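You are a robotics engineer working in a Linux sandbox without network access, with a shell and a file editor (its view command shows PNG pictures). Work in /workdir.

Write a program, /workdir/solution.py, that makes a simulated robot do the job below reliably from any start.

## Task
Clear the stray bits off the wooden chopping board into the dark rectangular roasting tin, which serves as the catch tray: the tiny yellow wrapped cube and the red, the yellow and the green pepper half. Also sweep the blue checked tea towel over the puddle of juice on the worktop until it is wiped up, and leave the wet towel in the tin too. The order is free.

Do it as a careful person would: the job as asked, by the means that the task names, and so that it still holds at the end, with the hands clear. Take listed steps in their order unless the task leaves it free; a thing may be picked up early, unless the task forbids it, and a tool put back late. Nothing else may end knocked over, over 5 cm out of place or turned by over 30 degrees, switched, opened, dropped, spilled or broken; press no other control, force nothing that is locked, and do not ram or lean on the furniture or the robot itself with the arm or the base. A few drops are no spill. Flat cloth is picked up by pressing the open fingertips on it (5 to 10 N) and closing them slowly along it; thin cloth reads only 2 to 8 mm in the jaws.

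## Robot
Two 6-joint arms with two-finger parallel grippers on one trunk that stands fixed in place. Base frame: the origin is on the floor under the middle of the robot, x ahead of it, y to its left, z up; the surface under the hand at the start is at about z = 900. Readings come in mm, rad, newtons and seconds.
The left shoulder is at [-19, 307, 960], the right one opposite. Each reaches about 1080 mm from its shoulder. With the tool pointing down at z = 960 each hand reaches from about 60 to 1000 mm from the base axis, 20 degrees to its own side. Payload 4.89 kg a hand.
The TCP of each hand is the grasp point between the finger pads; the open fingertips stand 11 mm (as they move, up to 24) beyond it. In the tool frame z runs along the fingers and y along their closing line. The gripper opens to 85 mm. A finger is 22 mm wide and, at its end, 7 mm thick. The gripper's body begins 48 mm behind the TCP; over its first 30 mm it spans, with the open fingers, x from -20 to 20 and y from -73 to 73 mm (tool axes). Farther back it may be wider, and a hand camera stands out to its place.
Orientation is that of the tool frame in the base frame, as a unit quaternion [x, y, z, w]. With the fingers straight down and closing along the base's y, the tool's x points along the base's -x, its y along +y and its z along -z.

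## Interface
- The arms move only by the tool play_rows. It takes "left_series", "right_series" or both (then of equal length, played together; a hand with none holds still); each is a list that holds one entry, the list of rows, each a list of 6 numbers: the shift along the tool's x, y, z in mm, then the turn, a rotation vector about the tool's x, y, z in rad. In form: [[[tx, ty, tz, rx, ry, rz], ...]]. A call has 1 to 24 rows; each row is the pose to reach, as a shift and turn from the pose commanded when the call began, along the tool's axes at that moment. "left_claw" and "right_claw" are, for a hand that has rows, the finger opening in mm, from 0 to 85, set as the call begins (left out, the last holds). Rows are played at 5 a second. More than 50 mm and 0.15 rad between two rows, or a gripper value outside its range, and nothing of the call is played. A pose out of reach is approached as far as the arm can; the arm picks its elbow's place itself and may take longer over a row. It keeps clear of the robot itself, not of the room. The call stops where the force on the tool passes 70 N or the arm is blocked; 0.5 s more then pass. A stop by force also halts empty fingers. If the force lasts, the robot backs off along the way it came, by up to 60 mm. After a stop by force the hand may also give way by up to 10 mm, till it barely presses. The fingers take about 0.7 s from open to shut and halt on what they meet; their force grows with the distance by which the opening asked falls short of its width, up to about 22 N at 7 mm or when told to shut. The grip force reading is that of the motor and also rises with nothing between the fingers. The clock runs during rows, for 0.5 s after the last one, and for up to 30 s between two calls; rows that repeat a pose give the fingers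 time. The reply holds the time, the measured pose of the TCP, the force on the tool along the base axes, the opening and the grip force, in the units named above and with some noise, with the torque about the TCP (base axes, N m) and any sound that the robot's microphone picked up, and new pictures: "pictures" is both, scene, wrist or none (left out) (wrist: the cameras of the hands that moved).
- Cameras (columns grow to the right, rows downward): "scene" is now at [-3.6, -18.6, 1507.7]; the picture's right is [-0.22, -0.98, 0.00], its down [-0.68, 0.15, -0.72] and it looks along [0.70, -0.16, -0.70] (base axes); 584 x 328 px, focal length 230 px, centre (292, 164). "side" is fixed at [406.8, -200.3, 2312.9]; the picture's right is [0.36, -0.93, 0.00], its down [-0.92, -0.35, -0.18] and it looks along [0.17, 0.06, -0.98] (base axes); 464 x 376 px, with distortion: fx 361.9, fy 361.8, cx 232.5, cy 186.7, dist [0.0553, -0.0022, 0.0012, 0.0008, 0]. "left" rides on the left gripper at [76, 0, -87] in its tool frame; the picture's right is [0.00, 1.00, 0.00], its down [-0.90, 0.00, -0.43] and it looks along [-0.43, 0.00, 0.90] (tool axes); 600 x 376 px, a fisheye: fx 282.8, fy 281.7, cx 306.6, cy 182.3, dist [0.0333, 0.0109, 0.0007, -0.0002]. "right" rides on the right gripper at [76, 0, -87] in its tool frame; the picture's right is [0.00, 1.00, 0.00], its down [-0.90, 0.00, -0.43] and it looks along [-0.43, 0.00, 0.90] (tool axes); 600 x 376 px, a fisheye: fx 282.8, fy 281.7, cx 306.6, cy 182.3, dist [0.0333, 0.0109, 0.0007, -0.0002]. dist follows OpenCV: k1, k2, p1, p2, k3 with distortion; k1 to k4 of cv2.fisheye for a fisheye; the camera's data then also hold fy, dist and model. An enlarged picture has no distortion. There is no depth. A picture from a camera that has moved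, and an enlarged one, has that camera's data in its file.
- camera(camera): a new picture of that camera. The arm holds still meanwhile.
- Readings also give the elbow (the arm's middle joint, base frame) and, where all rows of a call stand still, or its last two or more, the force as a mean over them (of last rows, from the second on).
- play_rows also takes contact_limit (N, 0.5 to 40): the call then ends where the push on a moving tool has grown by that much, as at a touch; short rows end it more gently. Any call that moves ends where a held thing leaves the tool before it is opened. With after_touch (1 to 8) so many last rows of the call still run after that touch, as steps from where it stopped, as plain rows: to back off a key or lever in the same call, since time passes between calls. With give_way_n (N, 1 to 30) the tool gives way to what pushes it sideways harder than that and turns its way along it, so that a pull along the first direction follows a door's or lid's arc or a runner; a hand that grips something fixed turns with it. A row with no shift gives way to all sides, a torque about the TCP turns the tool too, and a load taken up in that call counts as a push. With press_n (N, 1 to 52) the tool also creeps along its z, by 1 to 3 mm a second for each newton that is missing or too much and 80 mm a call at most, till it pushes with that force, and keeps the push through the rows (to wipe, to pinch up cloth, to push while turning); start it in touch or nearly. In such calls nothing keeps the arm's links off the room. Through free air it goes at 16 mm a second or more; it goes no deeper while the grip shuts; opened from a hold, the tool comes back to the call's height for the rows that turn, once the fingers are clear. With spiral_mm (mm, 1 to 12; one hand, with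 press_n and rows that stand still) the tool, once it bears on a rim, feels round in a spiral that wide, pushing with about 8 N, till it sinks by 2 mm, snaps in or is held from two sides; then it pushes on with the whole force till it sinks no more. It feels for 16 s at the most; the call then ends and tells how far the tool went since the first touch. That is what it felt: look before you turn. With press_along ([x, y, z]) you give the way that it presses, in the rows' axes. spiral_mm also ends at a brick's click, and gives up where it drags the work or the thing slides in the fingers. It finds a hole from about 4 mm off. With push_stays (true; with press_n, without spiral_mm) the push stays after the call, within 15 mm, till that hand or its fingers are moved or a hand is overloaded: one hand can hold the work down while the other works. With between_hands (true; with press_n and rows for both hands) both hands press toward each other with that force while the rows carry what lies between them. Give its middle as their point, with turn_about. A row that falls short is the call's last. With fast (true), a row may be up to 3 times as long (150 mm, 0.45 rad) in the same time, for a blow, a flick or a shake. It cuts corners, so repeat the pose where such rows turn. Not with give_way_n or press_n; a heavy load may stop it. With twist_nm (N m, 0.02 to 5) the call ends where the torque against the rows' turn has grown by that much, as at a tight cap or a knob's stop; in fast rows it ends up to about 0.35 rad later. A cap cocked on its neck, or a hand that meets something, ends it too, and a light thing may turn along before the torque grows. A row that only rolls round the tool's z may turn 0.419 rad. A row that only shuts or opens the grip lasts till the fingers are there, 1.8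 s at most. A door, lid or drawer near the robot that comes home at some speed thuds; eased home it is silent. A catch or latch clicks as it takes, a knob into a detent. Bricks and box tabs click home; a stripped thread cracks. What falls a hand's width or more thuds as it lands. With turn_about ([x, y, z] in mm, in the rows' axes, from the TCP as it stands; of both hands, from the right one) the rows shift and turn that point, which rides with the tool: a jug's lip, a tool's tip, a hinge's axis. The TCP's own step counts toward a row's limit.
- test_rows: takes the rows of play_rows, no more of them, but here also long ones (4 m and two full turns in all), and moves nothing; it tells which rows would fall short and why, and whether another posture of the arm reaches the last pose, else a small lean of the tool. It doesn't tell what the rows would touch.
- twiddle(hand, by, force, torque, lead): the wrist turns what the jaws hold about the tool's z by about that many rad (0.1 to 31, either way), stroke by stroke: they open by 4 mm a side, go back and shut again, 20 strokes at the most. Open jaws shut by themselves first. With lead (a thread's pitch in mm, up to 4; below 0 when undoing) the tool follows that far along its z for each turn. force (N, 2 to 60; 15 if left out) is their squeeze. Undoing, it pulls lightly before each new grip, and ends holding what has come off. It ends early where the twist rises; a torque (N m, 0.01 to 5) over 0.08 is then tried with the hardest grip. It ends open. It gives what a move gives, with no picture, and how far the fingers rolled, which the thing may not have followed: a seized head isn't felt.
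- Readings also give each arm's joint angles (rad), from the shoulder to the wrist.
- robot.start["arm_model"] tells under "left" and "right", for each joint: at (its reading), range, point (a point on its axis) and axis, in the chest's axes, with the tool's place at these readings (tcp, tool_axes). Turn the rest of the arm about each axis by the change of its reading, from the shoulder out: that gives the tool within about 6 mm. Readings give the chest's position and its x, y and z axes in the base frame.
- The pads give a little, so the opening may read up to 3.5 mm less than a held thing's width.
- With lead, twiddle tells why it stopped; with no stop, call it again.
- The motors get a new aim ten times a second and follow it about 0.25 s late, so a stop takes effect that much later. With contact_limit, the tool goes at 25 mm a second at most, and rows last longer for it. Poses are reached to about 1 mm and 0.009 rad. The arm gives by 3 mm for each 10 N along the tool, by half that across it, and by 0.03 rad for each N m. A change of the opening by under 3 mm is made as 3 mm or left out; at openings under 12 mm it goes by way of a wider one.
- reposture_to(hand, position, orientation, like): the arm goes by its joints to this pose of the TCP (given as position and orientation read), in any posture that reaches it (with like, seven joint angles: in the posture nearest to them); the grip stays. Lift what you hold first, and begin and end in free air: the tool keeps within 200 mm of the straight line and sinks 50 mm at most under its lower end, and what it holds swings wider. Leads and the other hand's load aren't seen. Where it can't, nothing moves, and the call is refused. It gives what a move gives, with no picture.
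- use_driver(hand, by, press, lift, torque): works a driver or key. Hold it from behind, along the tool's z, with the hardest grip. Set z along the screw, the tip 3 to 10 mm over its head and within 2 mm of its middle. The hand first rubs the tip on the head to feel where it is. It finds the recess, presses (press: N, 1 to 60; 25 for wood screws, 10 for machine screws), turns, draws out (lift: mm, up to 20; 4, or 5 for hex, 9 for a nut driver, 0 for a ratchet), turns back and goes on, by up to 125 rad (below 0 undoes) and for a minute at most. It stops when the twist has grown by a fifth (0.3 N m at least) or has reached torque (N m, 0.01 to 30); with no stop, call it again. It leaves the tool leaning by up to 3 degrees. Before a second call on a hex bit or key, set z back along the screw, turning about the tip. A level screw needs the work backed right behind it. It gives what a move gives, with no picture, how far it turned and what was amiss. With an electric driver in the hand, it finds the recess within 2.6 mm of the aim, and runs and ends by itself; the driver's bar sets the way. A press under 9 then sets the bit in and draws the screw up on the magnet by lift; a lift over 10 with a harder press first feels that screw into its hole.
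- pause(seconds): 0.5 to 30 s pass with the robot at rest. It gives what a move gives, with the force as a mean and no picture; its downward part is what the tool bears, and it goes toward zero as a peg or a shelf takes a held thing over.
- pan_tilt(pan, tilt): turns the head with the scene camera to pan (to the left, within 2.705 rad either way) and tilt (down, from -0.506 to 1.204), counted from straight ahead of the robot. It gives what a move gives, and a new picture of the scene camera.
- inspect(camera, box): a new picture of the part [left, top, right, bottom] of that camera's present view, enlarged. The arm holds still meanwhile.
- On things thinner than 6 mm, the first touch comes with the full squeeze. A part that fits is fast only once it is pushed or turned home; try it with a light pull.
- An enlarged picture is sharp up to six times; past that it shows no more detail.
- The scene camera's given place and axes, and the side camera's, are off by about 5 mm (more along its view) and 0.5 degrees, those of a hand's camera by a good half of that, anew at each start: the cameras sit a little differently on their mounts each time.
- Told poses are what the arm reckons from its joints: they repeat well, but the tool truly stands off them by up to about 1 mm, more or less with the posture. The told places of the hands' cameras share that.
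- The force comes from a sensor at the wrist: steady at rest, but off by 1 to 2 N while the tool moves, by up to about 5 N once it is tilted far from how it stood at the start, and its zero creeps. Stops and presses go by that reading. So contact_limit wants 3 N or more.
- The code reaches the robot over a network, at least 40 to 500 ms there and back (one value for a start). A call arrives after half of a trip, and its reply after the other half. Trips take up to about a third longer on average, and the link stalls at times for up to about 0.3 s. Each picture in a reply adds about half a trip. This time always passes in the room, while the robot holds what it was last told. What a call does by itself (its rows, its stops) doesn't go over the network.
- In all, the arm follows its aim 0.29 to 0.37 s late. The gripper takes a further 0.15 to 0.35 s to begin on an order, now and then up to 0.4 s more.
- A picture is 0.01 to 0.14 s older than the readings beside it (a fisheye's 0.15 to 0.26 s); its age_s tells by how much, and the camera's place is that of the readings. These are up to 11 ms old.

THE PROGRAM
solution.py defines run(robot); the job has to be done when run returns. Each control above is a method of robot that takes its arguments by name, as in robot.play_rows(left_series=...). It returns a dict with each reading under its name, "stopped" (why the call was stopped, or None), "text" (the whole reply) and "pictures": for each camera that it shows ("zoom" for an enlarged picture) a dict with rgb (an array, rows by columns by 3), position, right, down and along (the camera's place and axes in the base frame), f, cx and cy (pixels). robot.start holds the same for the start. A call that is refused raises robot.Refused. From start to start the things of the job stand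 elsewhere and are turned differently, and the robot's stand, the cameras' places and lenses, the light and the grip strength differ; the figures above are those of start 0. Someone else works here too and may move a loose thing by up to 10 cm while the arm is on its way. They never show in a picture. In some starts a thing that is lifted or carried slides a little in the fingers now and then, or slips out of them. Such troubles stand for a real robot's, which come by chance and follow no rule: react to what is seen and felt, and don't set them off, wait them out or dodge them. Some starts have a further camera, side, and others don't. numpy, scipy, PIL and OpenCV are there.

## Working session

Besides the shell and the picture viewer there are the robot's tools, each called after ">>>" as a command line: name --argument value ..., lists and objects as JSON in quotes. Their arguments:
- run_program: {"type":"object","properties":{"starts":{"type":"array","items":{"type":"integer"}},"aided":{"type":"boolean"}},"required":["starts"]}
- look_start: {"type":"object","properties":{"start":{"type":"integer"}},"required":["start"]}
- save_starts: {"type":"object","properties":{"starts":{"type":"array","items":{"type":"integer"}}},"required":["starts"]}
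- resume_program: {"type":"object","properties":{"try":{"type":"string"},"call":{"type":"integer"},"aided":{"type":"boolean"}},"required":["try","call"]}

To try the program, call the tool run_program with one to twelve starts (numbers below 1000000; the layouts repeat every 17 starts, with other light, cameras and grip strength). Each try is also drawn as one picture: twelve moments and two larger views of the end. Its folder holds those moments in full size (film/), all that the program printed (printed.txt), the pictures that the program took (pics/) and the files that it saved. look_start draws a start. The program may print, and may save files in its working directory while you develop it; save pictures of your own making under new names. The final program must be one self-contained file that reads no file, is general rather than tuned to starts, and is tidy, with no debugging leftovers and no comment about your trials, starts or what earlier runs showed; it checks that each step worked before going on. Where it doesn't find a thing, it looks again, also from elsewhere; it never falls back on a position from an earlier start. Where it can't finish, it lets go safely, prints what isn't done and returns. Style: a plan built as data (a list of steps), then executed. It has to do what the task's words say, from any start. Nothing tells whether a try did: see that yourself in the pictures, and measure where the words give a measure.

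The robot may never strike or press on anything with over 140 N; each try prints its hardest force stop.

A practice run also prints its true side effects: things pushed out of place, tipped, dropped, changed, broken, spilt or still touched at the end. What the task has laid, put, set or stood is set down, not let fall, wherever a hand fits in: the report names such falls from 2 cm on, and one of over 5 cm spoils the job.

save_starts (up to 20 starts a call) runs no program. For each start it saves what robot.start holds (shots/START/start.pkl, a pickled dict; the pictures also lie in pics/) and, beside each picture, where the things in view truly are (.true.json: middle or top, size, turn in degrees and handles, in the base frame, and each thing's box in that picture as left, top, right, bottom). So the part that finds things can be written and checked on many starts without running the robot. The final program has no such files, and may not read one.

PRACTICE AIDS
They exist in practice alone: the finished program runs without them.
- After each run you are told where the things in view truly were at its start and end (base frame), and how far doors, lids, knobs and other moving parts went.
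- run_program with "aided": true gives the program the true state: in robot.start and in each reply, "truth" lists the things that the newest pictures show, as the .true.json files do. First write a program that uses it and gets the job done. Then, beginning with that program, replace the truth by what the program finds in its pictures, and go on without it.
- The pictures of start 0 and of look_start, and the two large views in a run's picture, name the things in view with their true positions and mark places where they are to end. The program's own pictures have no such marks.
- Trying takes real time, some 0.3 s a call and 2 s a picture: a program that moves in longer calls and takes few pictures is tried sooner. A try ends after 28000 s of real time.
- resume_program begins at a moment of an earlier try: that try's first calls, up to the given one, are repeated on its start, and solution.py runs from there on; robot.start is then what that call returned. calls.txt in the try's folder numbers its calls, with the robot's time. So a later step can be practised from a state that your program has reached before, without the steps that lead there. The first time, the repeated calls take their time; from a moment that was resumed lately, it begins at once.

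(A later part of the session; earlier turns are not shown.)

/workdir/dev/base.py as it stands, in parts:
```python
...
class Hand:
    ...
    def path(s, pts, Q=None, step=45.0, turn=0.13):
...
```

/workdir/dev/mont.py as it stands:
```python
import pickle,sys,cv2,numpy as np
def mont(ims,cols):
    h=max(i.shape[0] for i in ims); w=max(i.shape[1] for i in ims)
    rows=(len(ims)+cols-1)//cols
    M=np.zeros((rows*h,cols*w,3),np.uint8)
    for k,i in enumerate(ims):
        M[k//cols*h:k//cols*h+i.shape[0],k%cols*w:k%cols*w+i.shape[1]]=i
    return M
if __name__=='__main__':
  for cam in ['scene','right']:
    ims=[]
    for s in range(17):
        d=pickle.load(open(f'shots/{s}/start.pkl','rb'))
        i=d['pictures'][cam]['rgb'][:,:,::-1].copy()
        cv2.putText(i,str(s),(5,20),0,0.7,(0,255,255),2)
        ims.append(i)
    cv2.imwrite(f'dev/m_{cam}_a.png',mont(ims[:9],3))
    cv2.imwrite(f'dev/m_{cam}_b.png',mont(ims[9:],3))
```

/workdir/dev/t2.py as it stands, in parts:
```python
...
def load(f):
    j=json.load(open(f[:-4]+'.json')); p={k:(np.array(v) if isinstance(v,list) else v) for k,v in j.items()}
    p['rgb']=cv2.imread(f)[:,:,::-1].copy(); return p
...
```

```bash
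cd /workdir; awk '/== put the red/,/== put the yellow pepper/' runs/013_start3/trace.txt | cut -c1-190 | grep -v "op [0-9.]* g 0.[0-9] {'claw': [0-7]" | head -120
```

```text
== put the red pepper half in the tin
112 t 252.0 [622.3, -314.9, 1251.5] yaw 0 F [-0.7, -0.1, -0.5] op 84.8 g 0.0 {'claw': 85.0}  
113 inspect {'camera': 'right', 'box': [163, 0, 450, 234]}
   (pk 26)
   # find_bits -> [red pepper half@[623.0, -315.0] a3103, yellow pepper half@[593.0, -198.0] a4172, green pepper half@[772.0, -298.0] a4933] 
   # plan_grasp -> Grasp([620.8, -321.0], yaw 21, w 63.6, z 943.4, cost 22) 
114 t 256.1 [620.2, -321.2, 1046.5] yaw 21 F [-0.1, 0.0, -0.3] op 84.8 g 0.0 {'claw': 85.0}  
115 inspect {'camera': 'right', 'box': [183, 24, 442, 267]}
   (pk 27)
   # find_bits -> [red pepper half@[624.0, -316.0] a3206] 
   # plan_grasp -> Grasp([621.9, -321.3], yaw 21, w 63.2, z 943.5, cost 22) 
116 t 258.4 [622.6, -321.4, 1031.1] yaw 21 F [-0.6, 0.2, 0.0] op 84.8 g 0.0 {'claw': 85.0}  
117 t 263.9 [622.2, -321.0, 943.8] yaw 21 F [-0.2, -0.4, -0.1] op 84.8 g 0.0 {'contact': 4}  
122 t 273.2 [622.3, -321.0, 944.1] yaw 21 F [0.0, -0.7, 0.4] op 62.1 g 2.1 {'claw': 60.2}  
123 t 274.8 [622.3, -320.9, 944.7] yaw 21 F [-0.5, -0.4, 2.5] op 60.0 g 7.8 {'claw': 57.1}  
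124 t 277.5 [622.3, -320.8, 1020.2] yaw 21 F [0.0, 0.1, -0.8] op 60.0 g 7.1   
   # pick -> 25.67 
125 t 280.0 [547.6, -262.1, 1019.8] yaw 21 F [-0.2, -0.4, -0.6] op 60.0 g 7.3   
   !! DROP red pepper half
126 t 283.4 [547.7, -262.1, 1019.8] yaw 21 F [0.0, -0.3, 0.0] op 85.1 g 0.2 {'claw': 85.0}  
   # set_down -> False 
129 t 291.2 [547.5, -262.0, 1251.6] yaw 0 F [0.0, -0.2, -0.9] op 85.1 g 0.0 {'claw': 85.0}  
130 inspect {'camera': 'right', 'box': [163, 0, 450, 234]}
   (pk 28)
   # find_bits -> [yellow cube@[425.0, -341.0] a862, red pepper half@[551.0, -258.0] a1576, yellow pepper half@[596.0, -190.0] a4153] 
   # plan_grasp -> Grasp([542.6, -259.1], yaw 3, w 64.9, z 925.0, cost 60) 
131 t 295.3 [542.7, -259.3, 1045.9] yaw 3 F [-0.2, -0.2, -0.3] op 85.1 g 0.1 {'claw': 85.0}  
132 inspect {'camera': 'right', 'box': [185, 28, 426, 258]}
   (pk 29)
   # find_bits -> [] 
   # pick -> None 
133 t 299.2 [550.0, -258.2, 1250.9] yaw 0 F [-0.1, -0.1, -0.5] op 85.1 g 0.1 {'claw': 85.0}  
134 inspect {'camera': 'right', 'box': [162, 0, 450, 234]}
   (pk 30)
   # find_bits -> [yellow cube@[425.0, -340.0] a871, red pepper half@[551.0, -258.0] a1578, yellow pepper half@[596.0, -190.0] a4146] 
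   # plan_grasp -> Grasp([542.6, -258.9], yaw 3, w 64.0, z 925.3, cost 91) 
135 t 303.3 [542.1, -259.2, 1046.5] yaw 3 F [-0.3, -0.1, -0.2] op 85.1 g 0.0 {'claw': 85.0}  
136 inspect {'camera': 'right', 'box': [186, 30, 426, 259]}
   (pk 31)
   # find_bits -> [] 
   # pick -> None 
137 t 307.2 [549.6, -257.9, 1250.5] yaw 0 F [-0.3, -0.2, -0.3] op 85.1 g 0.1 {'claw': 85.0}  
138 inspect {'camera': 'right', 'box': [162, 0, 449, 234]}
   (pk 32)
   # find_bits -> [yellow cube@[425.0, -340.0] a866, red pepper half@[551.0, -258.0] a1587, yellow pepper half@[596.0, -190.0] a4137] 
   # plan_grasp -> Grasp([552.6, -252.3], yaw 21, w 57.4, z 927.0, cost 98) 
140 inspect {'camera': 'right', 'box': [181, 17, 425, 250]}
   (pk 33)
   # find_bits -> [] 
   # pick -> None 
141 t 315.2 [549.7, -258.9, 1251.0] yaw 0 F [-0.3, 0.0, -0.5] op 85.1 g 0.0 {'claw': 85.0}  
142 inspect {'camera': 'right', 'box': [162, 0, 449, 233]}
   (pk 34)
   # find_bits -> [yellow cube@[425.0, -341.0] a874, red pepper half@[550.0, -259.0] a1583, yellow pepper half@[596.0, -190.0] a4140] 
   # plan_grasp -> Grasp([542.2, -259.3], yaw 0, w 64.9, z 925.1, cost 118) 
143 t 319.4 [541.6, -259.3, 1045.9] yaw 0 F [0.1, 0.0, 0.0] op 85.1 g 0.0 {'claw': 85.0}  
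144 inspect {'camera': 'right', 'box': [186, 29, 427, 259]}
   (pk 35)
   # find_bits -> [] 
   # pick -> None 
145 t 323.3 [550.8, -257.8, 1250.5] yaw 0 F [-0.7, 0.1, -0.1] op 85.1 g 0.0 {'claw': 85.0}  
146 inspect {'camera': 'right', 'box': [163, 0, 450, 236]}
   (pk 36)
   # find_bits -> [yellow cube@[425.0, -340.0] a876, red pepper half@[550.0, -259.0] a1587, yellow pepper half@[596.0, -190.0] a4151] 
   # plan_grasp -> Grasp([552.1, -252.3], yaw 21, w 56.5, z 927.2, cost 125) 
148 inspect {'camera': 'right', 'box': [181, 13, 426, 247]}
   (pk 37)
   # find_bits -> [] 
   # pick -> None 
149 t 331.2 [549.4, -258.9, 1251.1] yaw 0 F [-0.4, -0.2, -0.7] op 85.1 g 0.2 {'claw': 85.0}  
150 inspect {'camera': 'right', 'box': [162, 0, 449, 234]}
   (pk 38)
   # find_bits -> [yellow cube@[425.0, -340.0] a870, red pepper half@[550.0, -259.0] a1581, yellow pepper half@[596.0, -190.0] a4149] 
   # plan_grasp -> Grasp([549.1, -262.7], yaw -18, w 61.3, z 926.0, cost 127) 
151 t 335.3 [549.1, -262.6, 1046.1] yaw -18 F [-0.4, 0.0, 0.2] op 85.1 g 0.1 {'claw': 83.3}  
152 inspect {'camera': 'right', 'box': [187, 22, 431, 251]}
   (pk 39)
   # find_bits -> [] 
   # pick -> None 
Traceback (most recent call last):
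  File "solution.py", line 1192, in _step
    try: action()
         ~~~~~~^^
  File "solution.py", line 819, in clear
    raise Unfinished(f"the {name} could not be moved")
<run_path>.Unfinished: the red pepper half could not be moved
== put the yellow pepper half in the tin
```

```bash
cd /workdir && ls runs/013_start3/film | head -20; awk '/== put the yellow cube/,/== put the red/' runs/013_start4/trace.txt | cut -c1-190 | grep -v "op [0-9.]* g 0.[0-9] {'claw': [0-7]" | sed -n '12,80p'
```

```text
00_0s.png
01_29s.png
02_46s.png
03_81s.png
04_110s.png
05_142s.png
06_179s.png
07_226s.png
08_280s.png
09_386s.png
10_477s.png
11_578s.png
37 t 74.2 [580.2, -241.7, 1020.6] yaw 15 F [-0.1, -0.5, -0.8] op 22.4 g 0.1   
   # pick -> None 
38 t 77.2 [579.6, -241.9, 1251.0] yaw 0 F [-0.3, -0.4, -0.3] op 85.1 g 0.0 {'claw': 85.0}  
39 inspect {'camera': 'right', 'box': [163, 0, 451, 234]}
   (pk 11)
   # find_bits -> [yellow cube@[662.0, -259.0] a847, red pepper half@[621.0, -336.0] a3133, yellow pepper half@[682.0, -180.0] a4245] 
   # plan_grasp -> Grasp([662.4, -259.2], yaw 18, w 25.3, z 945.4, cost 8) 
41 inspect {'camera': 'right', 'box': [173, 20, 436, 264]}
   (pk 12)
   # find_bits -> [yellow cube@[662.0, -259.0] a805] 
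   # plan_grasp -> Grasp([662.1, -258.7], yaw 18, w 24.7, z 945.5, cost 8) 
43 t 87.9 [661.9, -258.5, 946.0] yaw 18 F [0.3, -0.7, 0.1] op 47.1 g 0.1 {'contact': 4}  
48 t 95.6 [662.0, -258.5, 946.1] yaw 18 F [-0.1, -0.4, 0.2] op 23.2 g 2.4 {'claw': 21.9}  
49 t 97.1 [662.0, -258.5, 946.2] yaw 18 F [-0.1, -0.3, 0.3] op 22.0 g 10.4 {'claw': 18.8}  
50 t 99.7 [661.5, -258.6, 1020.1] yaw 18 F [0.3, -0.5, -0.8] op 22.0 g 10.5   
   # pick -> 27.25 
51 t 102.4 [526.5, -306.6, 1020.9] yaw 18 F [0.5, -0.3, -0.3] op 22.0 g 10.6   
   !! DROP yellow cube
52 t 105.7 [526.6, -306.4, 1021.0] yaw 18 F [0.4, -0.5, -0.5] op 85.1 g 0.1 {'claw': 85.0}  
   # set_down -> False 
55 t 113.3 [526.4, -306.4, 1251.0] yaw 0 F [0.1, -0.3, -0.7] op 85.1 g 0.1 {'claw': 85.0}  
56 inspect {'camera': 'right', 'box': [163, 0, 450, 235]}
   (pk 13)
   # find_bits -> [yellow cube@[539.0, -306.0] a1191, red pepper half@[621.0, -336.0] a3125] 
   # plan_grasp -> Grasp([538.7, -307.0], yaw 3, w 37.0, z 926.5, cost 72) 
58 inspect {'camera': 'right', 'box': [184, 18, 428, 252]}
   (pk 14)
   # find_bits -> [] 
   # pick -> None 
59 t 120.5 [537.8, -305.6, 1250.7] yaw 0 F [0.4, -0.1, -0.5] op 85.1 g 0.0 {'claw': 85.0}  
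60 inspect {'camera': 'right', 'box': [163, 0, 451, 234]}
   (pk 15)
   # find_bits -> [yellow cube@[537.0, -306.0] a1192, red pepper half@[621.0, -336.0] a3106] 
   # plan_grasp -> Grasp([536.9, -306.9], yaw 3, w 36.2, z 926.6, cost 103) 
62 inspect {'camera': 'right', 'box': [183, 17, 427, 251]}
   (pk 16)
   # find_bits -> [] 
   # pick -> None 
63 t 127.6 [536.4, -306.3, 1250.8] yaw 0 F [0.3, -0.5, -0.2] op 85.1 g 0.0 {'claw': 85.0}  
64 inspect {'camera': 'right', 'box': [163, 0, 450, 234]}
   (pk 17)
   # find_bits -> [yellow cube@[537.0, -306.0] a1190, red pepper half@[621.0, -336.0] a3110] 
   # plan_grasp -> Grasp([536.8, -305.3], yaw 21, w 30.9, z 927.0, cost 123) 
66 inspect {'camera': 'right', 'box': [184, 21, 428, 252]}
   (pk 18)
   # find_bits -> [] 
   # pick -> None 
67 t 134.8 [537.9, -306.6, 1251.5] yaw 0 F [0.3, -0.4, -0.8] op 85.1 g 0.1 {'claw': 85.0}  
68 inspect {'camera': 'right', 'box': [162, 0, 448, 235]}
   (pk 19)
   # find_bits -> [yellow cube@[537.0, -306.0] a1179, red pepper half@[621.0, -336.0] a3104] 
   # plan_grasp -> Grasp([536.8, -306.9], yaw 3, w 36.2, z 926.6, cost 134) 
70 inspect {'camera': 'right', 'box': [186, 17, 430, 252]}
   (pk 20)
   # find_bits -> [] 
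   # pick -> None 
71 t 142.0 [537.6, -306.0, 1250.4] yaw 0 F [0.1, -0.5, -0.6] op 85.1 g 0.1 {'claw': 85.0}  
72 inspect {'camera': 'right', 'box': [163, 0, 451, 234]}
   (pk 21)
   # find_bits -> [yellow cube@[537.0, -306.0] a1186, red pepper half@[621.0, -336.0] a3109] 
   # plan_grasp -> Grasp([536.8, -305.4], yaw 21, w 31.0, z 927.0, cost 145) 
74 inspect {'camera': 'right', 'box': [185, 21, 428, 251]}
   (pk 22)
   # find_bits -> [] 
   # pick -> None 
Traceback (most recent call last):
  File "solution.py", line 1192, in _step
    try: action()
         ~~~~~~^^
```

```bash
cd /workdir && cat > dev/pkm.py <<'EOF'
import sys,pickle,cv2; sys.path.insert(0,'/workdir/dev')
from mont import mont
ims=[]
for a in sys.argv[2:]:
    run,ns=a.split(':')
    for n in ns.split(','):
        p=pickle.load(open(f'runs/{run}/pk_{int(n):03d}.pkl','rb')); im=cv2.resize(p['rgb'][:,:,::-1],(400,400),interpolation=cv2.INTER_AREA)
        cv2.putText(im,f'{run[4:]}:{n}',(4,14),0,0.45,(0,255,255),1); ims.append(im)
cv2.imwrite('dev/v.png',mont(ims,int(sys.argv[1])))
EOF
grep -n "DROP\|find_bits\|pk \|==" runs/013_start4/trace.txt | awk '/green pepper half in the tin/,/withdraw/' | cut -c1-170 | head -70; grep -n "DROP\|find_bits\|pk \|==" runs/013_start3/trace.txt | awk '/yellow cube in the tin/,/put the red/' | cut -c1-150 | head -60
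```

```text
353:== put the green pepper half in the tin
356:   (pk 42)
357:   # find_bits -> [green pepper half@[773.0, -296.0] a4468] 
361:   (pk 43)
362:   # find_bits -> [green pepper half@[773.0, -296.0] a4804] 
374:   !! DROP green pepper half
381:   (pk 44)
382:   # find_bits -> [red pepper half@[449.0, -338.0] a3371] 
385:   (pk 45)
386:   # find_bits -> [green pepper half@[539.0, -223.0] a2953] 
390:   (pk 46)
391:   # find_bits -> [] 
395:   (pk 47)
396:   # find_bits -> [red pepper half@[449.0, -338.0] a3343] 
399:   (pk 48)
400:   # find_bits -> [green pepper half@[539.0, -223.0] a2941] 
404:   (pk 49)
405:   # find_bits -> [] 
409:   (pk 50)
410:   # find_bits -> [red pepper half@[449.0, -337.0] a3329] 
413:   (pk 51)
414:   # find_bits -> [green pepper half@[539.0, -223.0] a2945] 
418:   (pk 52)
419:   # find_bits -> [] 
423:   (pk 53)
424:   # find_bits -> [red pepper half@[449.0, -338.0] a3331] 
427:   (pk 54)
428:   # find_bits -> [green pepper half@[539.0, -223.0] a2924] 
432:   (pk 55)
433:   # find_bits -> [] 
437:   (pk 56)
438:   # find_bits -> [red pepper half@[449.0, -338.0] a3328] 
441:   (pk 57)
442:   # find_bits -> [green pepper half@[538.0, -223.0] a2950] 
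446:   (pk 58)
447:   # find_bits -> [] 
451:   (pk 59)
452:   # find_bits -> [red pepper half@[449.0, -338.0] a3346] 
455:   (pk 60)
456:   # find_bits -> [green pepper half@[539.0, -223.0] a2942] 
460:   (pk 61)
461:   # find_bits -> [] 
470:== see that the board is clear
473:   (pk 62)
475:   # find_bits -> [green pepper half@[539.0, -223.0] a2926] 
476:== see that all the bits lie in the tin
479:   (pk 63)
481:   # find_bits -> [yellow cube@[497.0, -287.0] a580, red pepper half@[449.0, -338.0] a3430, yellow pepper half@[354.0, -344.0] a4311] 
484:   (pk 64)
485:   # find_bits -> [red pepper half@[449.0, -337.0] a3337] 
488:   (pk 65)
489:   # find_bits -> [green pepper half@[539.0, -223.0] a2930] 
493:   (pk 66)
494:   # find_bits -> [] 
498:   (pk 67)
499:   # find_bits -> [red pepper half@[449.0, -338.0] a3339] 
502:   (pk 68)
503:   # find_bits -> [green pepper half@[539.0, -223.0] a2917] 
507:   (pk 69)
508:   # find_bits -> [] 
512:   (pk 70)
513:   # find_bits -> [red pepper half@[449.0, -338.0] a3338] 
516:   (pk 71)
517:   # find_bits -> [green pepper half@[539.0, -223.0] a2936] 
521:   (pk 72)
522:   # find_bits -> [] 
526:   (pk 73)
527:   # find_bits -> [red pepper half@[449.0, -338.0] a3341] 
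530:   (pk 74)
531:   # find_bits -> [green pepper half@[539.0, -223.0] a2925] 
46:== put the yellow cube in the tin
49:   (pk 9)
50:   # find_bits -> [yellow cube@[644.0, -439.0] a773, red pepper half@[623.0, -316.0] a3130] 
54:   (pk 10)
55:   # find_bits -> [yellow cube@[644.0, -439.0] a857] 
68:   !! DROP yellow cube
75:   (pk 11)
76:   # find_bits -> [red pepper half@[623.0, -316.0] a3270] 
79:   (pk 12)
80:   # find_bits -> [yellow cube@[551.0, -397.0] a815, red pepper half@[622.0, -315.0] a3086, yellow pepper half@[592.0, -198.0] a4158, green pepper 
84:   (pk 13)
85:   # find_bits -> [] 
89:   (pk 14)
90:   # find_bits -> [red pepper half@[623.0, -316.0] a3268] 
93:   (pk 15)
94:   # find_bits -> [yellow cube@[551.0, -397.0] a816, red pepper half@[623.0, -315.0] a3080, yellow pepper half@[592.0, -198.0] a4152, green pepper 
98:   (pk 16)
99:   # find_bits -> [] 
103:   (pk 17)
104:   # find_bits -> [red pepper half@[623.0, -316.0] a3273] 
107:   (pk 18)
108:   # find_bits -> [yellow cube@[551.0, -397.0] a819, red pepper half@[623.0, -315.0] a3081, yellow pepper half@[592.0, -198.0] a4151, green pepper
112:   (pk 19)
113:   # find_bits -> [yellow cube@[557.0, -398.0] a501] 
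133:   (pk 20)
134:   # find_bits -> [yellow cube@[555.0, -389.0] a655, red pepper half@[623.0, -317.0] a3250] 
138:   (pk 21)
139:   # find_bits -> [yellow cube@[560.0, -392.0] a671] 
159:   (pk 22)
160:   # find_bits -> [red pepper half@[623.0, -316.0] a3245] 
163:   (pk 23)
164:   # find_bits -> [yellow cube@[555.0, -392.0] a819, red pepper half@[622.0, -315.0] a3084, yellow pepper half@[592.0, -198.0] a4150, green pepper
168:   (pk 24)
169:   # find_bits -> [yellow cube@[561.0, -393.0] a581] 
191:   (pk 25)
193:   # find_bits -> [yellow cube@[426.0, -342.0] a875] 
194:== put the red pepper half in the tin
```

```bash
cd /workdir && python dev/pkm.py 4 013_start3:28,29,12,13 013_start4:13,14,45,46 013_start4:63,44 013_start3:19,24; awk '/== put the yellow cube/,/== put the red/' runs/013_start3/trace.txt | cut -c1-170 | sed -n '66,146p' | grep -v "inspect\|pk "
```

```text
   # find_bits -> [yellow cube@[557.0, -398.0] a501] 
   # plan_grasp -> Grasp([557.0, -398.3], yaw -36, w 34.2, z 926.8, cost 46) 
55 t 120.9 [556.7, -399.0, 1030.5] yaw -36 F [-0.3, 0.4, -0.3] op 56.0 g 0.0 {'claw': 56.2}  
56 t 127.1 [556.8, -397.8, 928.9] yaw -36 F [-0.8, 0.4, -0.3] op 56.0 g 0.1 {'contact': 4} stopped in row 12 (right hand): TOUCH 
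57 t 128.7 [557.2, -397.7, 932.0] yaw -36 F [-0.2, 0.1, -0.4] op 56.0 g 0.1   
58 t 130.4 [557.2, -397.7, 931.9] yaw -36 F [0.2, 0.1, -0.5] op 49.9 g 0.2 {'claw': 50.0}  
59 t 132.2 [557.2, -397.7, 931.9] yaw -36 F [-0.1, 0.2, -0.4] op 44.0 g 0.0 {'claw': 43.8}  
60 t 134.8 [557.2, -397.6, 932.5] yaw -36 F [0.5, 0.4, 0.3] op 38.7 g 0.3 {'claw': 37.6}  
61 t 137.0 [557.2, -397.8, 933.6] yaw -36 F [-0.5, 0.1, 3.9] op 34.4 g 0.3 {'claw': 34.5}  
62 t 138.8 [557.1, -397.7, 933.8] yaw -36 F [-0.5, 0.3, 3.5] op 31.7 g 0.4 {'claw': 31.4}  
63 t 140.5 [556.9, -397.7, 933.9] yaw -36 F [-1.6, 0.0, 6.1] op 28.8 g 0.3 {'claw': 28.3}  
64 t 142.2 [557.0, -397.8, 934.1] yaw -36 F [-0.8, 0.2, 5.8] op 25.6 g 1.8 {'claw': 25.2}  
65 t 144.0 [556.9, -398.0, 934.2] yaw -36 F [-1.9, -0.6, 6.1] op 22.7 g 1.0 {'claw': 22.1}  
66 t 145.6 [557.2, -397.6, 934.4] yaw -36 F [-1.1, -0.2, 5.7] op 19.5 g 1.4 {'claw': 19.0}  
67 t 147.3 [557.1, -397.6, 934.4] yaw -36 F [-1.3, -0.1, 5.8] op 16.3 g 1.6 {'claw': 15.9}  
68 t 150.5 [556.8, -397.7, 935.0] yaw -36 F [-0.2, 0.0, -0.3] op 32.8 g 0.1 {'claw': 32.3}  
69 t 153.2 [556.2, -397.5, 1018.1] yaw -36 F [-0.2, 0.4, -0.5] op 32.8 g 0.1   
   # pick -> None 
70 t 156.4 [557.0, -398.3, 1250.4] yaw 0 F [0.0, 0.0, -0.7] op 85.1 g 0.1 {'claw': 85.0}  
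   # find_bits -> [yellow cube@[555.0, -389.0] a655, red pepper half@[623.0, -317.0] a3250] 
   # plan_grasp -> Grasp([555.6, -389.9], yaw 18, w 31.3, z 927.0, cost 45) 
72 t 160.4 [555.2, -390.8, 1046.6] yaw 18 F [0.0, -0.1, 0.2] op 53.1 g 0.0 {'claw': 53.3}  
   # find_bits -> [yellow cube@[560.0, -392.0] a671] 
   # plan_grasp -> Grasp([559.4, -391.2], yaw 18, w 34.1, z 926.8, cost 40) 
74 t 163.4 [558.7, -391.2, 1031.5] yaw 18 F [0.1, -0.2, 0.2] op 56.3 g 0.0 {'claw': 56.1}  
75 t 168.8 [560.2, -390.8, 939.7] yaw 18 F [0.1, -0.3, 0.2] op 56.3 g 0.0 {'contact': 4} stopped in row 9 (right hand): TOUCH 
76 t 170.3 [560.1, -390.9, 942.4] yaw 18 F [0.6, -0.1, -0.9] op 56.3 g 0.0   
77 t 171.8 [560.1, -390.9, 942.5] yaw 18 F [0.2, -0.1, -0.7] op 50.4 g 0.0 {'claw': 49.9}  
78 t 173.8 [560.1, -390.9, 942.5] yaw 18 F [0.4, -0.1, -0.8] op 44.5 g 0.1 {'claw': 43.7}  
79 t 175.3 [560.2, -390.9, 942.5] yaw 18 F [0.3, -0.1, -0.8] op 37.1 g 0.1 {'claw': 37.5}  
80 t 177.3 [560.1, -390.9, 942.5] yaw 18 F [0.3, -0.1, -0.6] op 34.4 g 0.1 {'claw': 34.4}  
81 t 179.3 [560.2, -390.9, 942.5] yaw 18 F [0.2, 0.0, -0.7] op 31.2 g 0.1 {'claw': 31.3}  
82 t 181.3 [560.1, -390.9, 942.5] yaw 18 F [0.3, 0.0, -0.7] op 28.5 g 0.0 {'claw': 28.2}  
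83 t 183.3 [560.2, -390.9, 942.5] yaw 18 F [0.6, -0.1, -1.1] op 25.3 g 0.1 {'claw': 25.1}  
84 t 185.3 [560.1, -390.9, 942.5] yaw 18 F [0.5, -0.1, -0.7] op 22.1 g 0.0 {'claw': 22.0}  
85 t 187.3 [560.2, -390.9, 942.5] yaw 18 F [0.2, -0.1, -1.1] op 19.2 g 0.0 {'claw': 18.9}  
86 t 189.3 [560.2, -390.9, 942.5] yaw 18 F [0.1, -0.1, -0.7] op 16.0 g 0.2 {'claw': 15.8}  
87 t 191.4 [560.1, -390.9, 942.5] yaw 18 F [0.5, -0.1, -0.8] op 32.0 g 0.1 {'claw': 32.0}  
88 t 194.0 [560.2, -390.8, 1020.7] yaw 18 F [0.6, -0.1, -0.3] op 32.0 g 0.1   
   # pick -> None 
89 t 197.1 [560.7, -391.4, 1251.3] yaw 0 F [-0.1, -0.1, -0.7] op 85.1 g 0.0 {'claw': 85.0}  
   # find_bits -> [red pepper half@[623.0, -316.0] a3245] 
91 t 200.9 [697.9, -299.4, 1250.8] yaw 0 F [-0.3, -0.1, -0.4] op 85.1 g 0.1 {'claw': 85.0}  
   # find_bits -> [yellow cube@[555.0, -392.0] a819, red pepper half@[622.0, -315.0] a3084, yellow pepper half@[592.0, -198.0] a4150, green pepper half@[771.0, -298.0] a4
   # plan_grasp -> Grasp([554.7, -391.9], yaw 0, w 36.0, z 926.7, cost 52) 
93 t 205.2 [554.6, -392.8, 1046.2] yaw 0 F [-0.3, 0.1, -0.3] op 58.4 g 0.0 {'claw': 58.0}  
   # find_bits -> [yellow cube@[561.0, -393.0] a581] 
   # plan_grasp -> Grasp([561.0, -391.7], yaw 0, w 35.9, z 926.7, cost 59) 
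95 t 207.5 [561.5, -391.1, 1030.7] yaw 0 F [0.0, -0.1, -0.1] op 58.4 g 0.0 {'claw': 57.9}  
96 t 213.7 [561.5, -391.8, 926.9] yaw 0 F [0.1, 0.2, 0.0] op 58.4 g 0.2 {'contact': 4}  
97 t 215.4 [561.4, -391.8, 926.9] yaw 0 F [0.2, 0.3, -0.1] op 52.5 g 0.1 {'claw': 51.7}  
98 t 217.2 [561.4, -391.8, 926.9] yaw 0 F [-0.1, 0.1, 0.0] op 45.1 g 0.1 {'claw': 45.5}  
99 t 218.7 [561.4, -391.8, 926.9] yaw 0 F [0.0, 0.1, 0.0] op 39.2 g 0.0 {'claw': 39.3}  
100 t 220.7 [561.4, -391.8, 926.9] yaw 0 F [-0.2, 0.1, 0.1] op 36.5 g 0.0 {'claw': 36.2}  
101 t 222.7 [561.4, -391.8, 926.9] yaw 0 F [0.0, 0.3, 0.2] op 33.3 g 0.2 {'claw': 33.1}  
102 t 224.4 [561.4, -391.8, 927.0] yaw 0 F [0.0, 0.1, 0.3] op 32.0 g 4.2 {'claw': 30.0}  
103 t 226.2 [561.4, -391.8, 927.1] yaw 0 F [-0.2, 0.1, 0.1] op 31.2 g 10.2 {'claw': 26.9}  
104 t 229.1 [561.3, -391.9, 1021.0] yaw 0 F [-0.4, -0.1, -0.5] op 31.2 g 10.2   
   # pick -> 26.07 
105 t 231.9 [434.1, -340.2, 1021.3] yaw 2 F [0.1, 0.6, -0.6] op 31.2 g 10.7   
106 camera {'camera': 'scene'}
   # find_tin -> Rect([390.0, -253.0], 91) 
107 t 239.3 [433.6, -341.4, 931.1] yaw 2 F [-0.3, 0.1, 0.3] op 31.2 g 9.9 {'contact': 4} stopped in row 16 (right hand): TOUCH 
108 t 241.4 [433.6, -341.4, 931.1] yaw 2 F [-0.2, 0.1, 0.0] op 48.0 g 0.0 {'claw': 47.2}  
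109 t 244.2 [432.9, -341.2, 1021.3] yaw 2 F [0.1, -0.1, -0.4] op 48.0 g 0.1   
   # set_down -> True 
110 t 247.5 [386.7, -257.0, 1250.8] yaw 0 F [-0.4, 0.2, -0.5] op 84.8 g 0.0 {'claw': 85.0}  
```

View /workdir/dev/v.png

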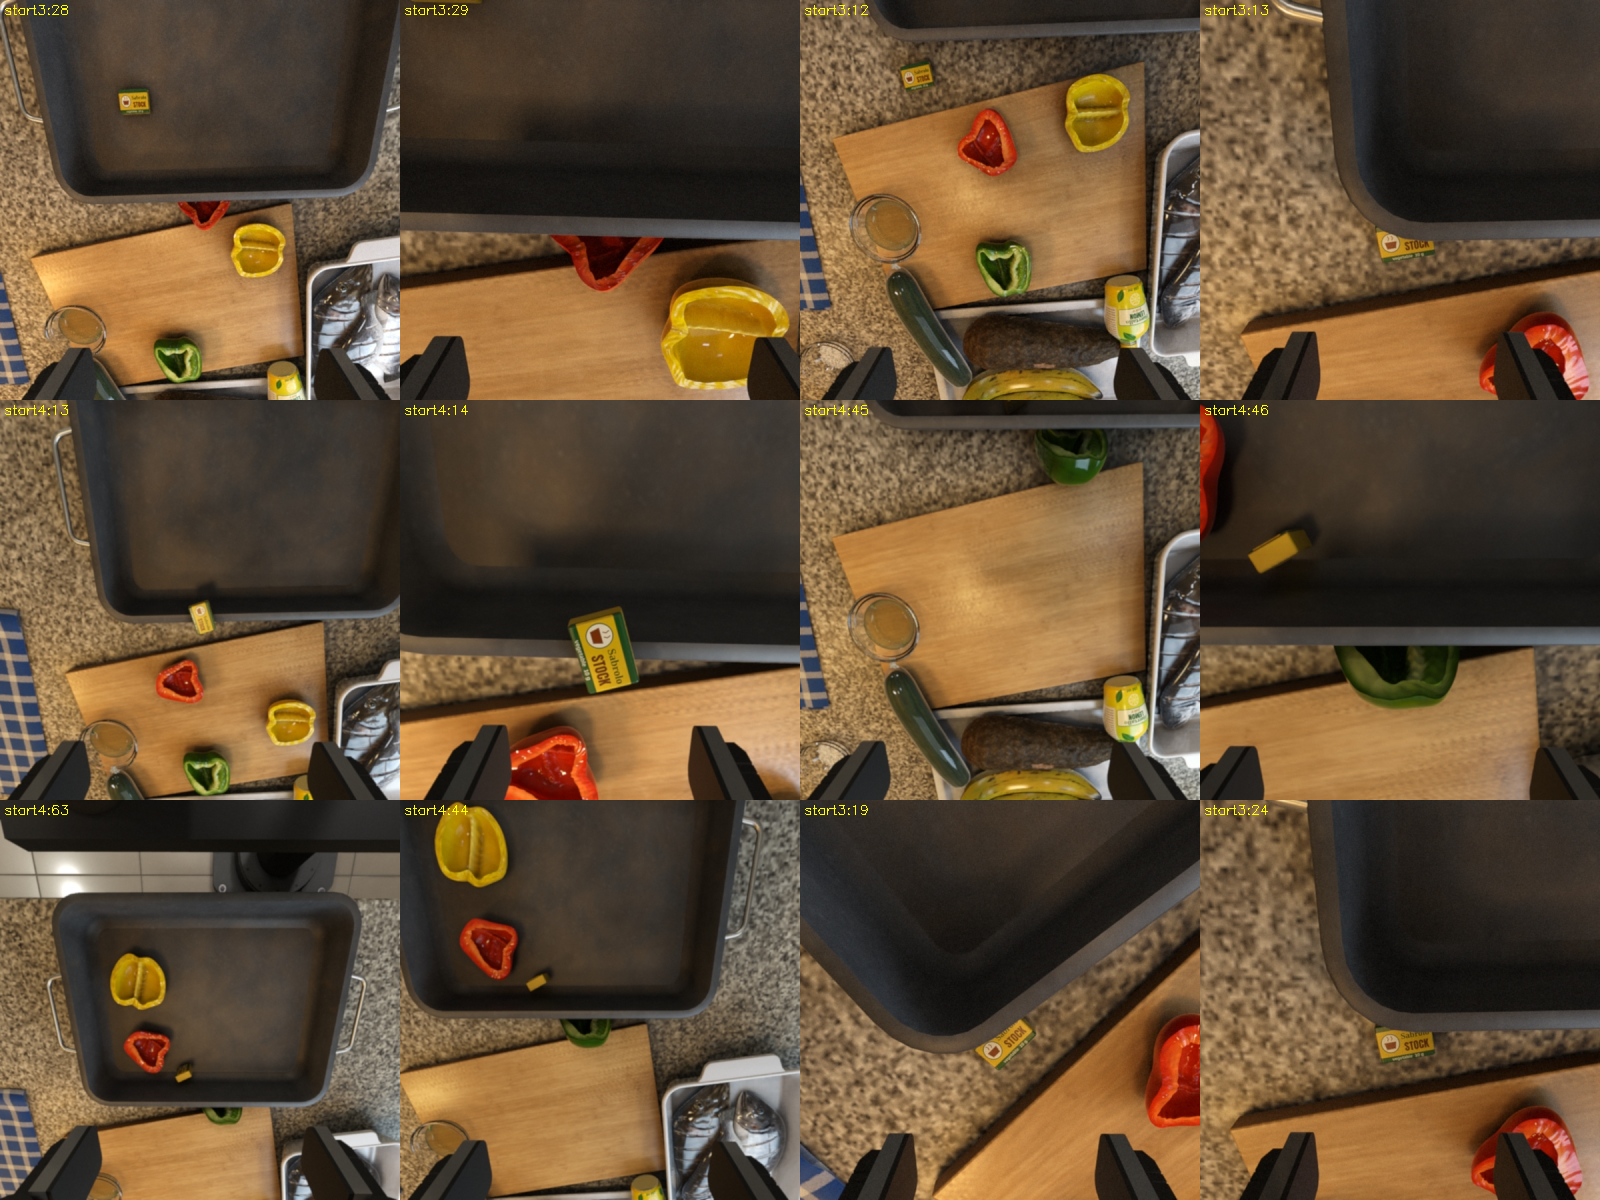

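```bash
cd /workdir && python - <<'EOF'
import pickle
d=pickle.load(open('shots/3/start.pkl','rb'))
m=d['arm_model']['right']
for k,v in m.items():
    if isinstance(v,list) and isinstance(v[0],dict):
        for j in v: print(k,j)
    else: print(k,v)
EOF
grep -n "^12[5-9]\|^13[01]" runs/013_start3/calls.txt | cut -c1-200; grep -n "DROP" -A8 runs/013_start4/trace.txt | cut -c1-120 | grep -v "inspect\|pk" | head -40;  grep -n "DROP" -A8 runs/013_start3/trace.txt | cut -c1-120 | grep -v "inspect\|pk" | head -30
```

```text
at [-0.17558, -0.27297, 0.0, 1.53938, 1.26693, 1.56992, -0.17506]
range [[-2.96706, 2.96706], [-1.65806, 1.95477], [0.0, 0.0], [0.03491, 2.86234], [-1.15192, 4.76475], [-2.96706, 2.96706], [-3.05433, 3.05433]]
point [[60.0, -420.0, 0.0], [84.1, -284.1, 0.0], [84.1, -284.1, 0.0], [-51.6, -393.1, 409.3], [316.6, -458.4, 526.8], [338.8, -333.4, 526.8], [437.3, -350.8, 426.8]]
axis [[0.0, 0.0, 1.0], [0.1747, 0.9846, 0.0], [0.0, 0.0, 0.0], [0.1747, 0.9846, 0.0], [-0.1747, -0.9846, 0.0], [-0.9846, 0.1747, -0.0007], [0.0008, 0.0008, -1.0]]
slides [False, False, False, False, False, False, False]
tcp [437.5, -350.7, 284.8]
tool_axes [[-1.0, 0.0005, -0.0008], [0.0005, 1.0, 0.0008], [0.0008, 0.0008, -1.0]]
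125:125 280.0 s play_rows
126:126 283.4 s play_rows
127:127 285.9 s play_rows
128:128 288.1 s play_rows
129:129 291.2 s play_rows
130:130 291.7 s inspect
131:131 295.3 s play_rows
93:   !! DROP yellow cube
94-52 t 105.7 [526.6, -306.4, 1021.0] yaw 18 F [0.4, -0.5, -0.5] op 85.1 g 0.1 {'claw': 85.0}  
95-53 t 108.5 [526.6, -306.4, 1021.0] yaw 18 F [0.5, -0.6, -0.5] op 18.4 g 0.0 {'claw': 18.8}  
96-54 t 110.4 [526.6, -306.4, 1021.0] yaw 18 F [0.4, -0.5, -0.5] op 34.4 g 0.0 {'claw': 34.4}  
97-   # set_down -> False 
98-55 t 113.3 [526.4, -306.4, 1251.0] yaw 0 F [0.1, -0.3, -0.7] op 85.1 g 0.1 {'claw': 85.0}  
101-   # find_bits -> [yellow cube@[539.0, -306.0] a1191, red pepper half@[621.0, -336.0] a3125] 
--
177:   !! DROP red pepper half
178-89 t 177.9 [528.4, -339.1, 1020.3] yaw 15 F [0.3, -0.9, -0.4] op 84.7 g 0.1 {'claw': 85.0}  
179-90 t 180.2 [528.4, -339.1, 1020.3] yaw 15 F [0.5, -0.7, -0.4] op 56.8 g 0.2 {'claw': 57.1}  
180-91 t 182.2 [528.4, -339.1, 1020.3] yaw 15 F [0.5, -0.6, -0.7] op 72.8 g 0.1 {'claw': 72.8}  
181-   # set_down -> False 
182-92 t 185.2 [527.3, -339.6, 1251.2] yaw 0 F [-0.2, -0.6, -0.8] op 84.7 g 0.0 {'claw': 85.0}  
185-   # find_bits -> [] 
--
295:   !! DROP yellow pepper half
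296-163 t 330.5 [523.3, -255.6, 1020.0] yaw 0 F [0.7, 0.1, -0.4] op 85.1 g 0.0 {'claw': 85.0}  
297-164 t 333.1 [523.3, -255.6, 1020.0] yaw 0 F [0.4, 0.1, -0.5] op 60.4 g 0.0 {'claw': 60.2}  
298-165 t 335.0 [523.3, -255.6, 1020.0] yaw 0 F [0.5, 0.2, -0.4] op 76.4 g 0.1 {'claw': 76.4}  
299-   # set_down -> False 
300-166 t 338.0 [523.2, -256.3, 1250.5] yaw 0 F [0.1, -0.1, -0.4] op 85.1 g 0.0 {'claw': 85.0}  
303-   # find_bits -> [red pepper half@[449.0, -338.0] a3292, yellow pepper half@[556.0, -253.0] a2636] 
--
374:   !! DROP green pepper half
375-213 t 440.4 [523.0, -205.0, 1021.0] yaw 24 F [0.2, -0.6, -0.1] op 85.1 g 0.1 {'claw': 85.0}  
376-214 t 442.9 [523.0, -204.9, 1021.0] yaw 24 F [0.4, -0.7, 0.0] op 63.3 g 0.2 {'claw': 63.3}  
377-215 t 445.1 [523.0, -205.0, 1021.0] yaw 24 F [0.4, -0.7, -0.3] op 79.2 g 0.1 {'claw': 79.3}  
378-   # set_down -> False 
379-216 t 448.0 [522.7, -204.5, 1251.0] yaw 0 F [0.2, -0.8, -0.3] op 85.1 g 0.0 {'claw': 85.0}  
382-   # find_bits -> [red pepper half@[449.0, -338.0] a3371] 
68:   !! DROP yellow cube
69-34 t 78.0 [550.8, -396.0, 1020.3] yaw 12 F [0.3, 0.1, -0.1] op 85.1 g 0.1 {'claw': 85.0}  
70-35 t 80.9 [550.8, -396.0, 1020.3] yaw 12 F [0.3, 0.0, -0.3] op 29.1 g 0.1 {'claw': 29.1}  
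71-36 t 83.0 [550.8, -396.0, 1020.3] yaw 12 F [0.2, 0.0, -0.4] op 45.1 g 0.0 {'claw': 45.1}  
72-   # set_down -> False 
73-37 t 86.2 [550.3, -395.8, 1250.9] yaw 0 F [0.1, 0.2, -0.6] op 85.1 g 0.1 {'claw': 85.0}  
76-   # find_bits -> [red pepper half@[623.0, -316.0] a3270] 
--
216:   !! DROP red pepper half
217-126 t 283.4 [547.7, -262.1, 1019.8] yaw 21 F [0.0, -0.3, 0.0] op 85.1 g 0.2 {'claw': 85.0}  
218-127 t 285.9 [547.7, -262.0, 1019.8] yaw 21 F [0.0, -0.6, -0.2] op 57.3 g 0.0 {'claw': 57.1}  
219-128 t 288.1 [547.7, -262.1, 1019.8] yaw 21 F [-0.2, -0.4, -0.2] op 73.3 g 0.1 {'claw': 73.3}  
220-   # set_down -> False 
221-129 t 291.2 [547.5, -262.0, 1251.6] yaw 0 F [0.0, -0.2, -0.9] op 85.1 g 0.0 {'claw': 85.0}  
224-   # find_bits -> [yellow cube@[425.0, -341.0] a862, red pepper half@[551.0, -258.0] a1576, yellow pepper half@[596.
--
310:   !! DROP yellow pepper half
311-167 t 371.0 [546.2, -183.5, 1020.2] yaw 0 F [0.1, 0.1, 0.0] op 84.8 g 0.0 {'claw': 85.0}  
312-168 t 373.8 [546.2, -183.5, 1020.2] yaw 0 F [0.3, 0.2, -0.1] op 60.0 g 0.0 {'claw': 60.2}  
313-169 t 375.9 [546.2, -183.5, 1020.2] yaw 0 F [0.3, 0.2, 0.0] op 76.0 g 0.1 {'claw': 76.0}  
314-   # set_down -> False 
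315-170 t 379.1 [545.7, -183.8, 1251.5] yaw 0 F [-0.2, -0.3, -0.5] op 84.8 g 0.0 {'claw': 85.0}  
318-   # find_bits -> [yellow cube@[425.0, -341.0] a902, red pepper half@[550.0, -259.0] a1586, yellow pepper half@[565.
--
366:   !! DROP green pepper half
367-201 t 455.4 [546.8, -228.9, 1021.1] yaw 24 F [0.5, -0.1, -0.7] op 85.1 g 0.1 {'claw': 85.0}  
368-202 t 458.1 [546.8, -228.9, 1021.1] yaw 24 F [0.4, 0.0, -0.6] op 63.2 g 0.0 {'claw': 63.3}  
369-203 t 460.5 [546.8, -228.8, 1021.1] yaw 24 F [0.2, -0.1, -0.6] op 79.2 g 0.2 {'claw': 79.2}  
370-   # set_down -> False 
371-204 t 463.6 [546.3, -228.9, 1250.8] yaw 0 F [0.1, -0.2, -1.1] op 85.1 g 0.0 {'claw': 85.0}  
```

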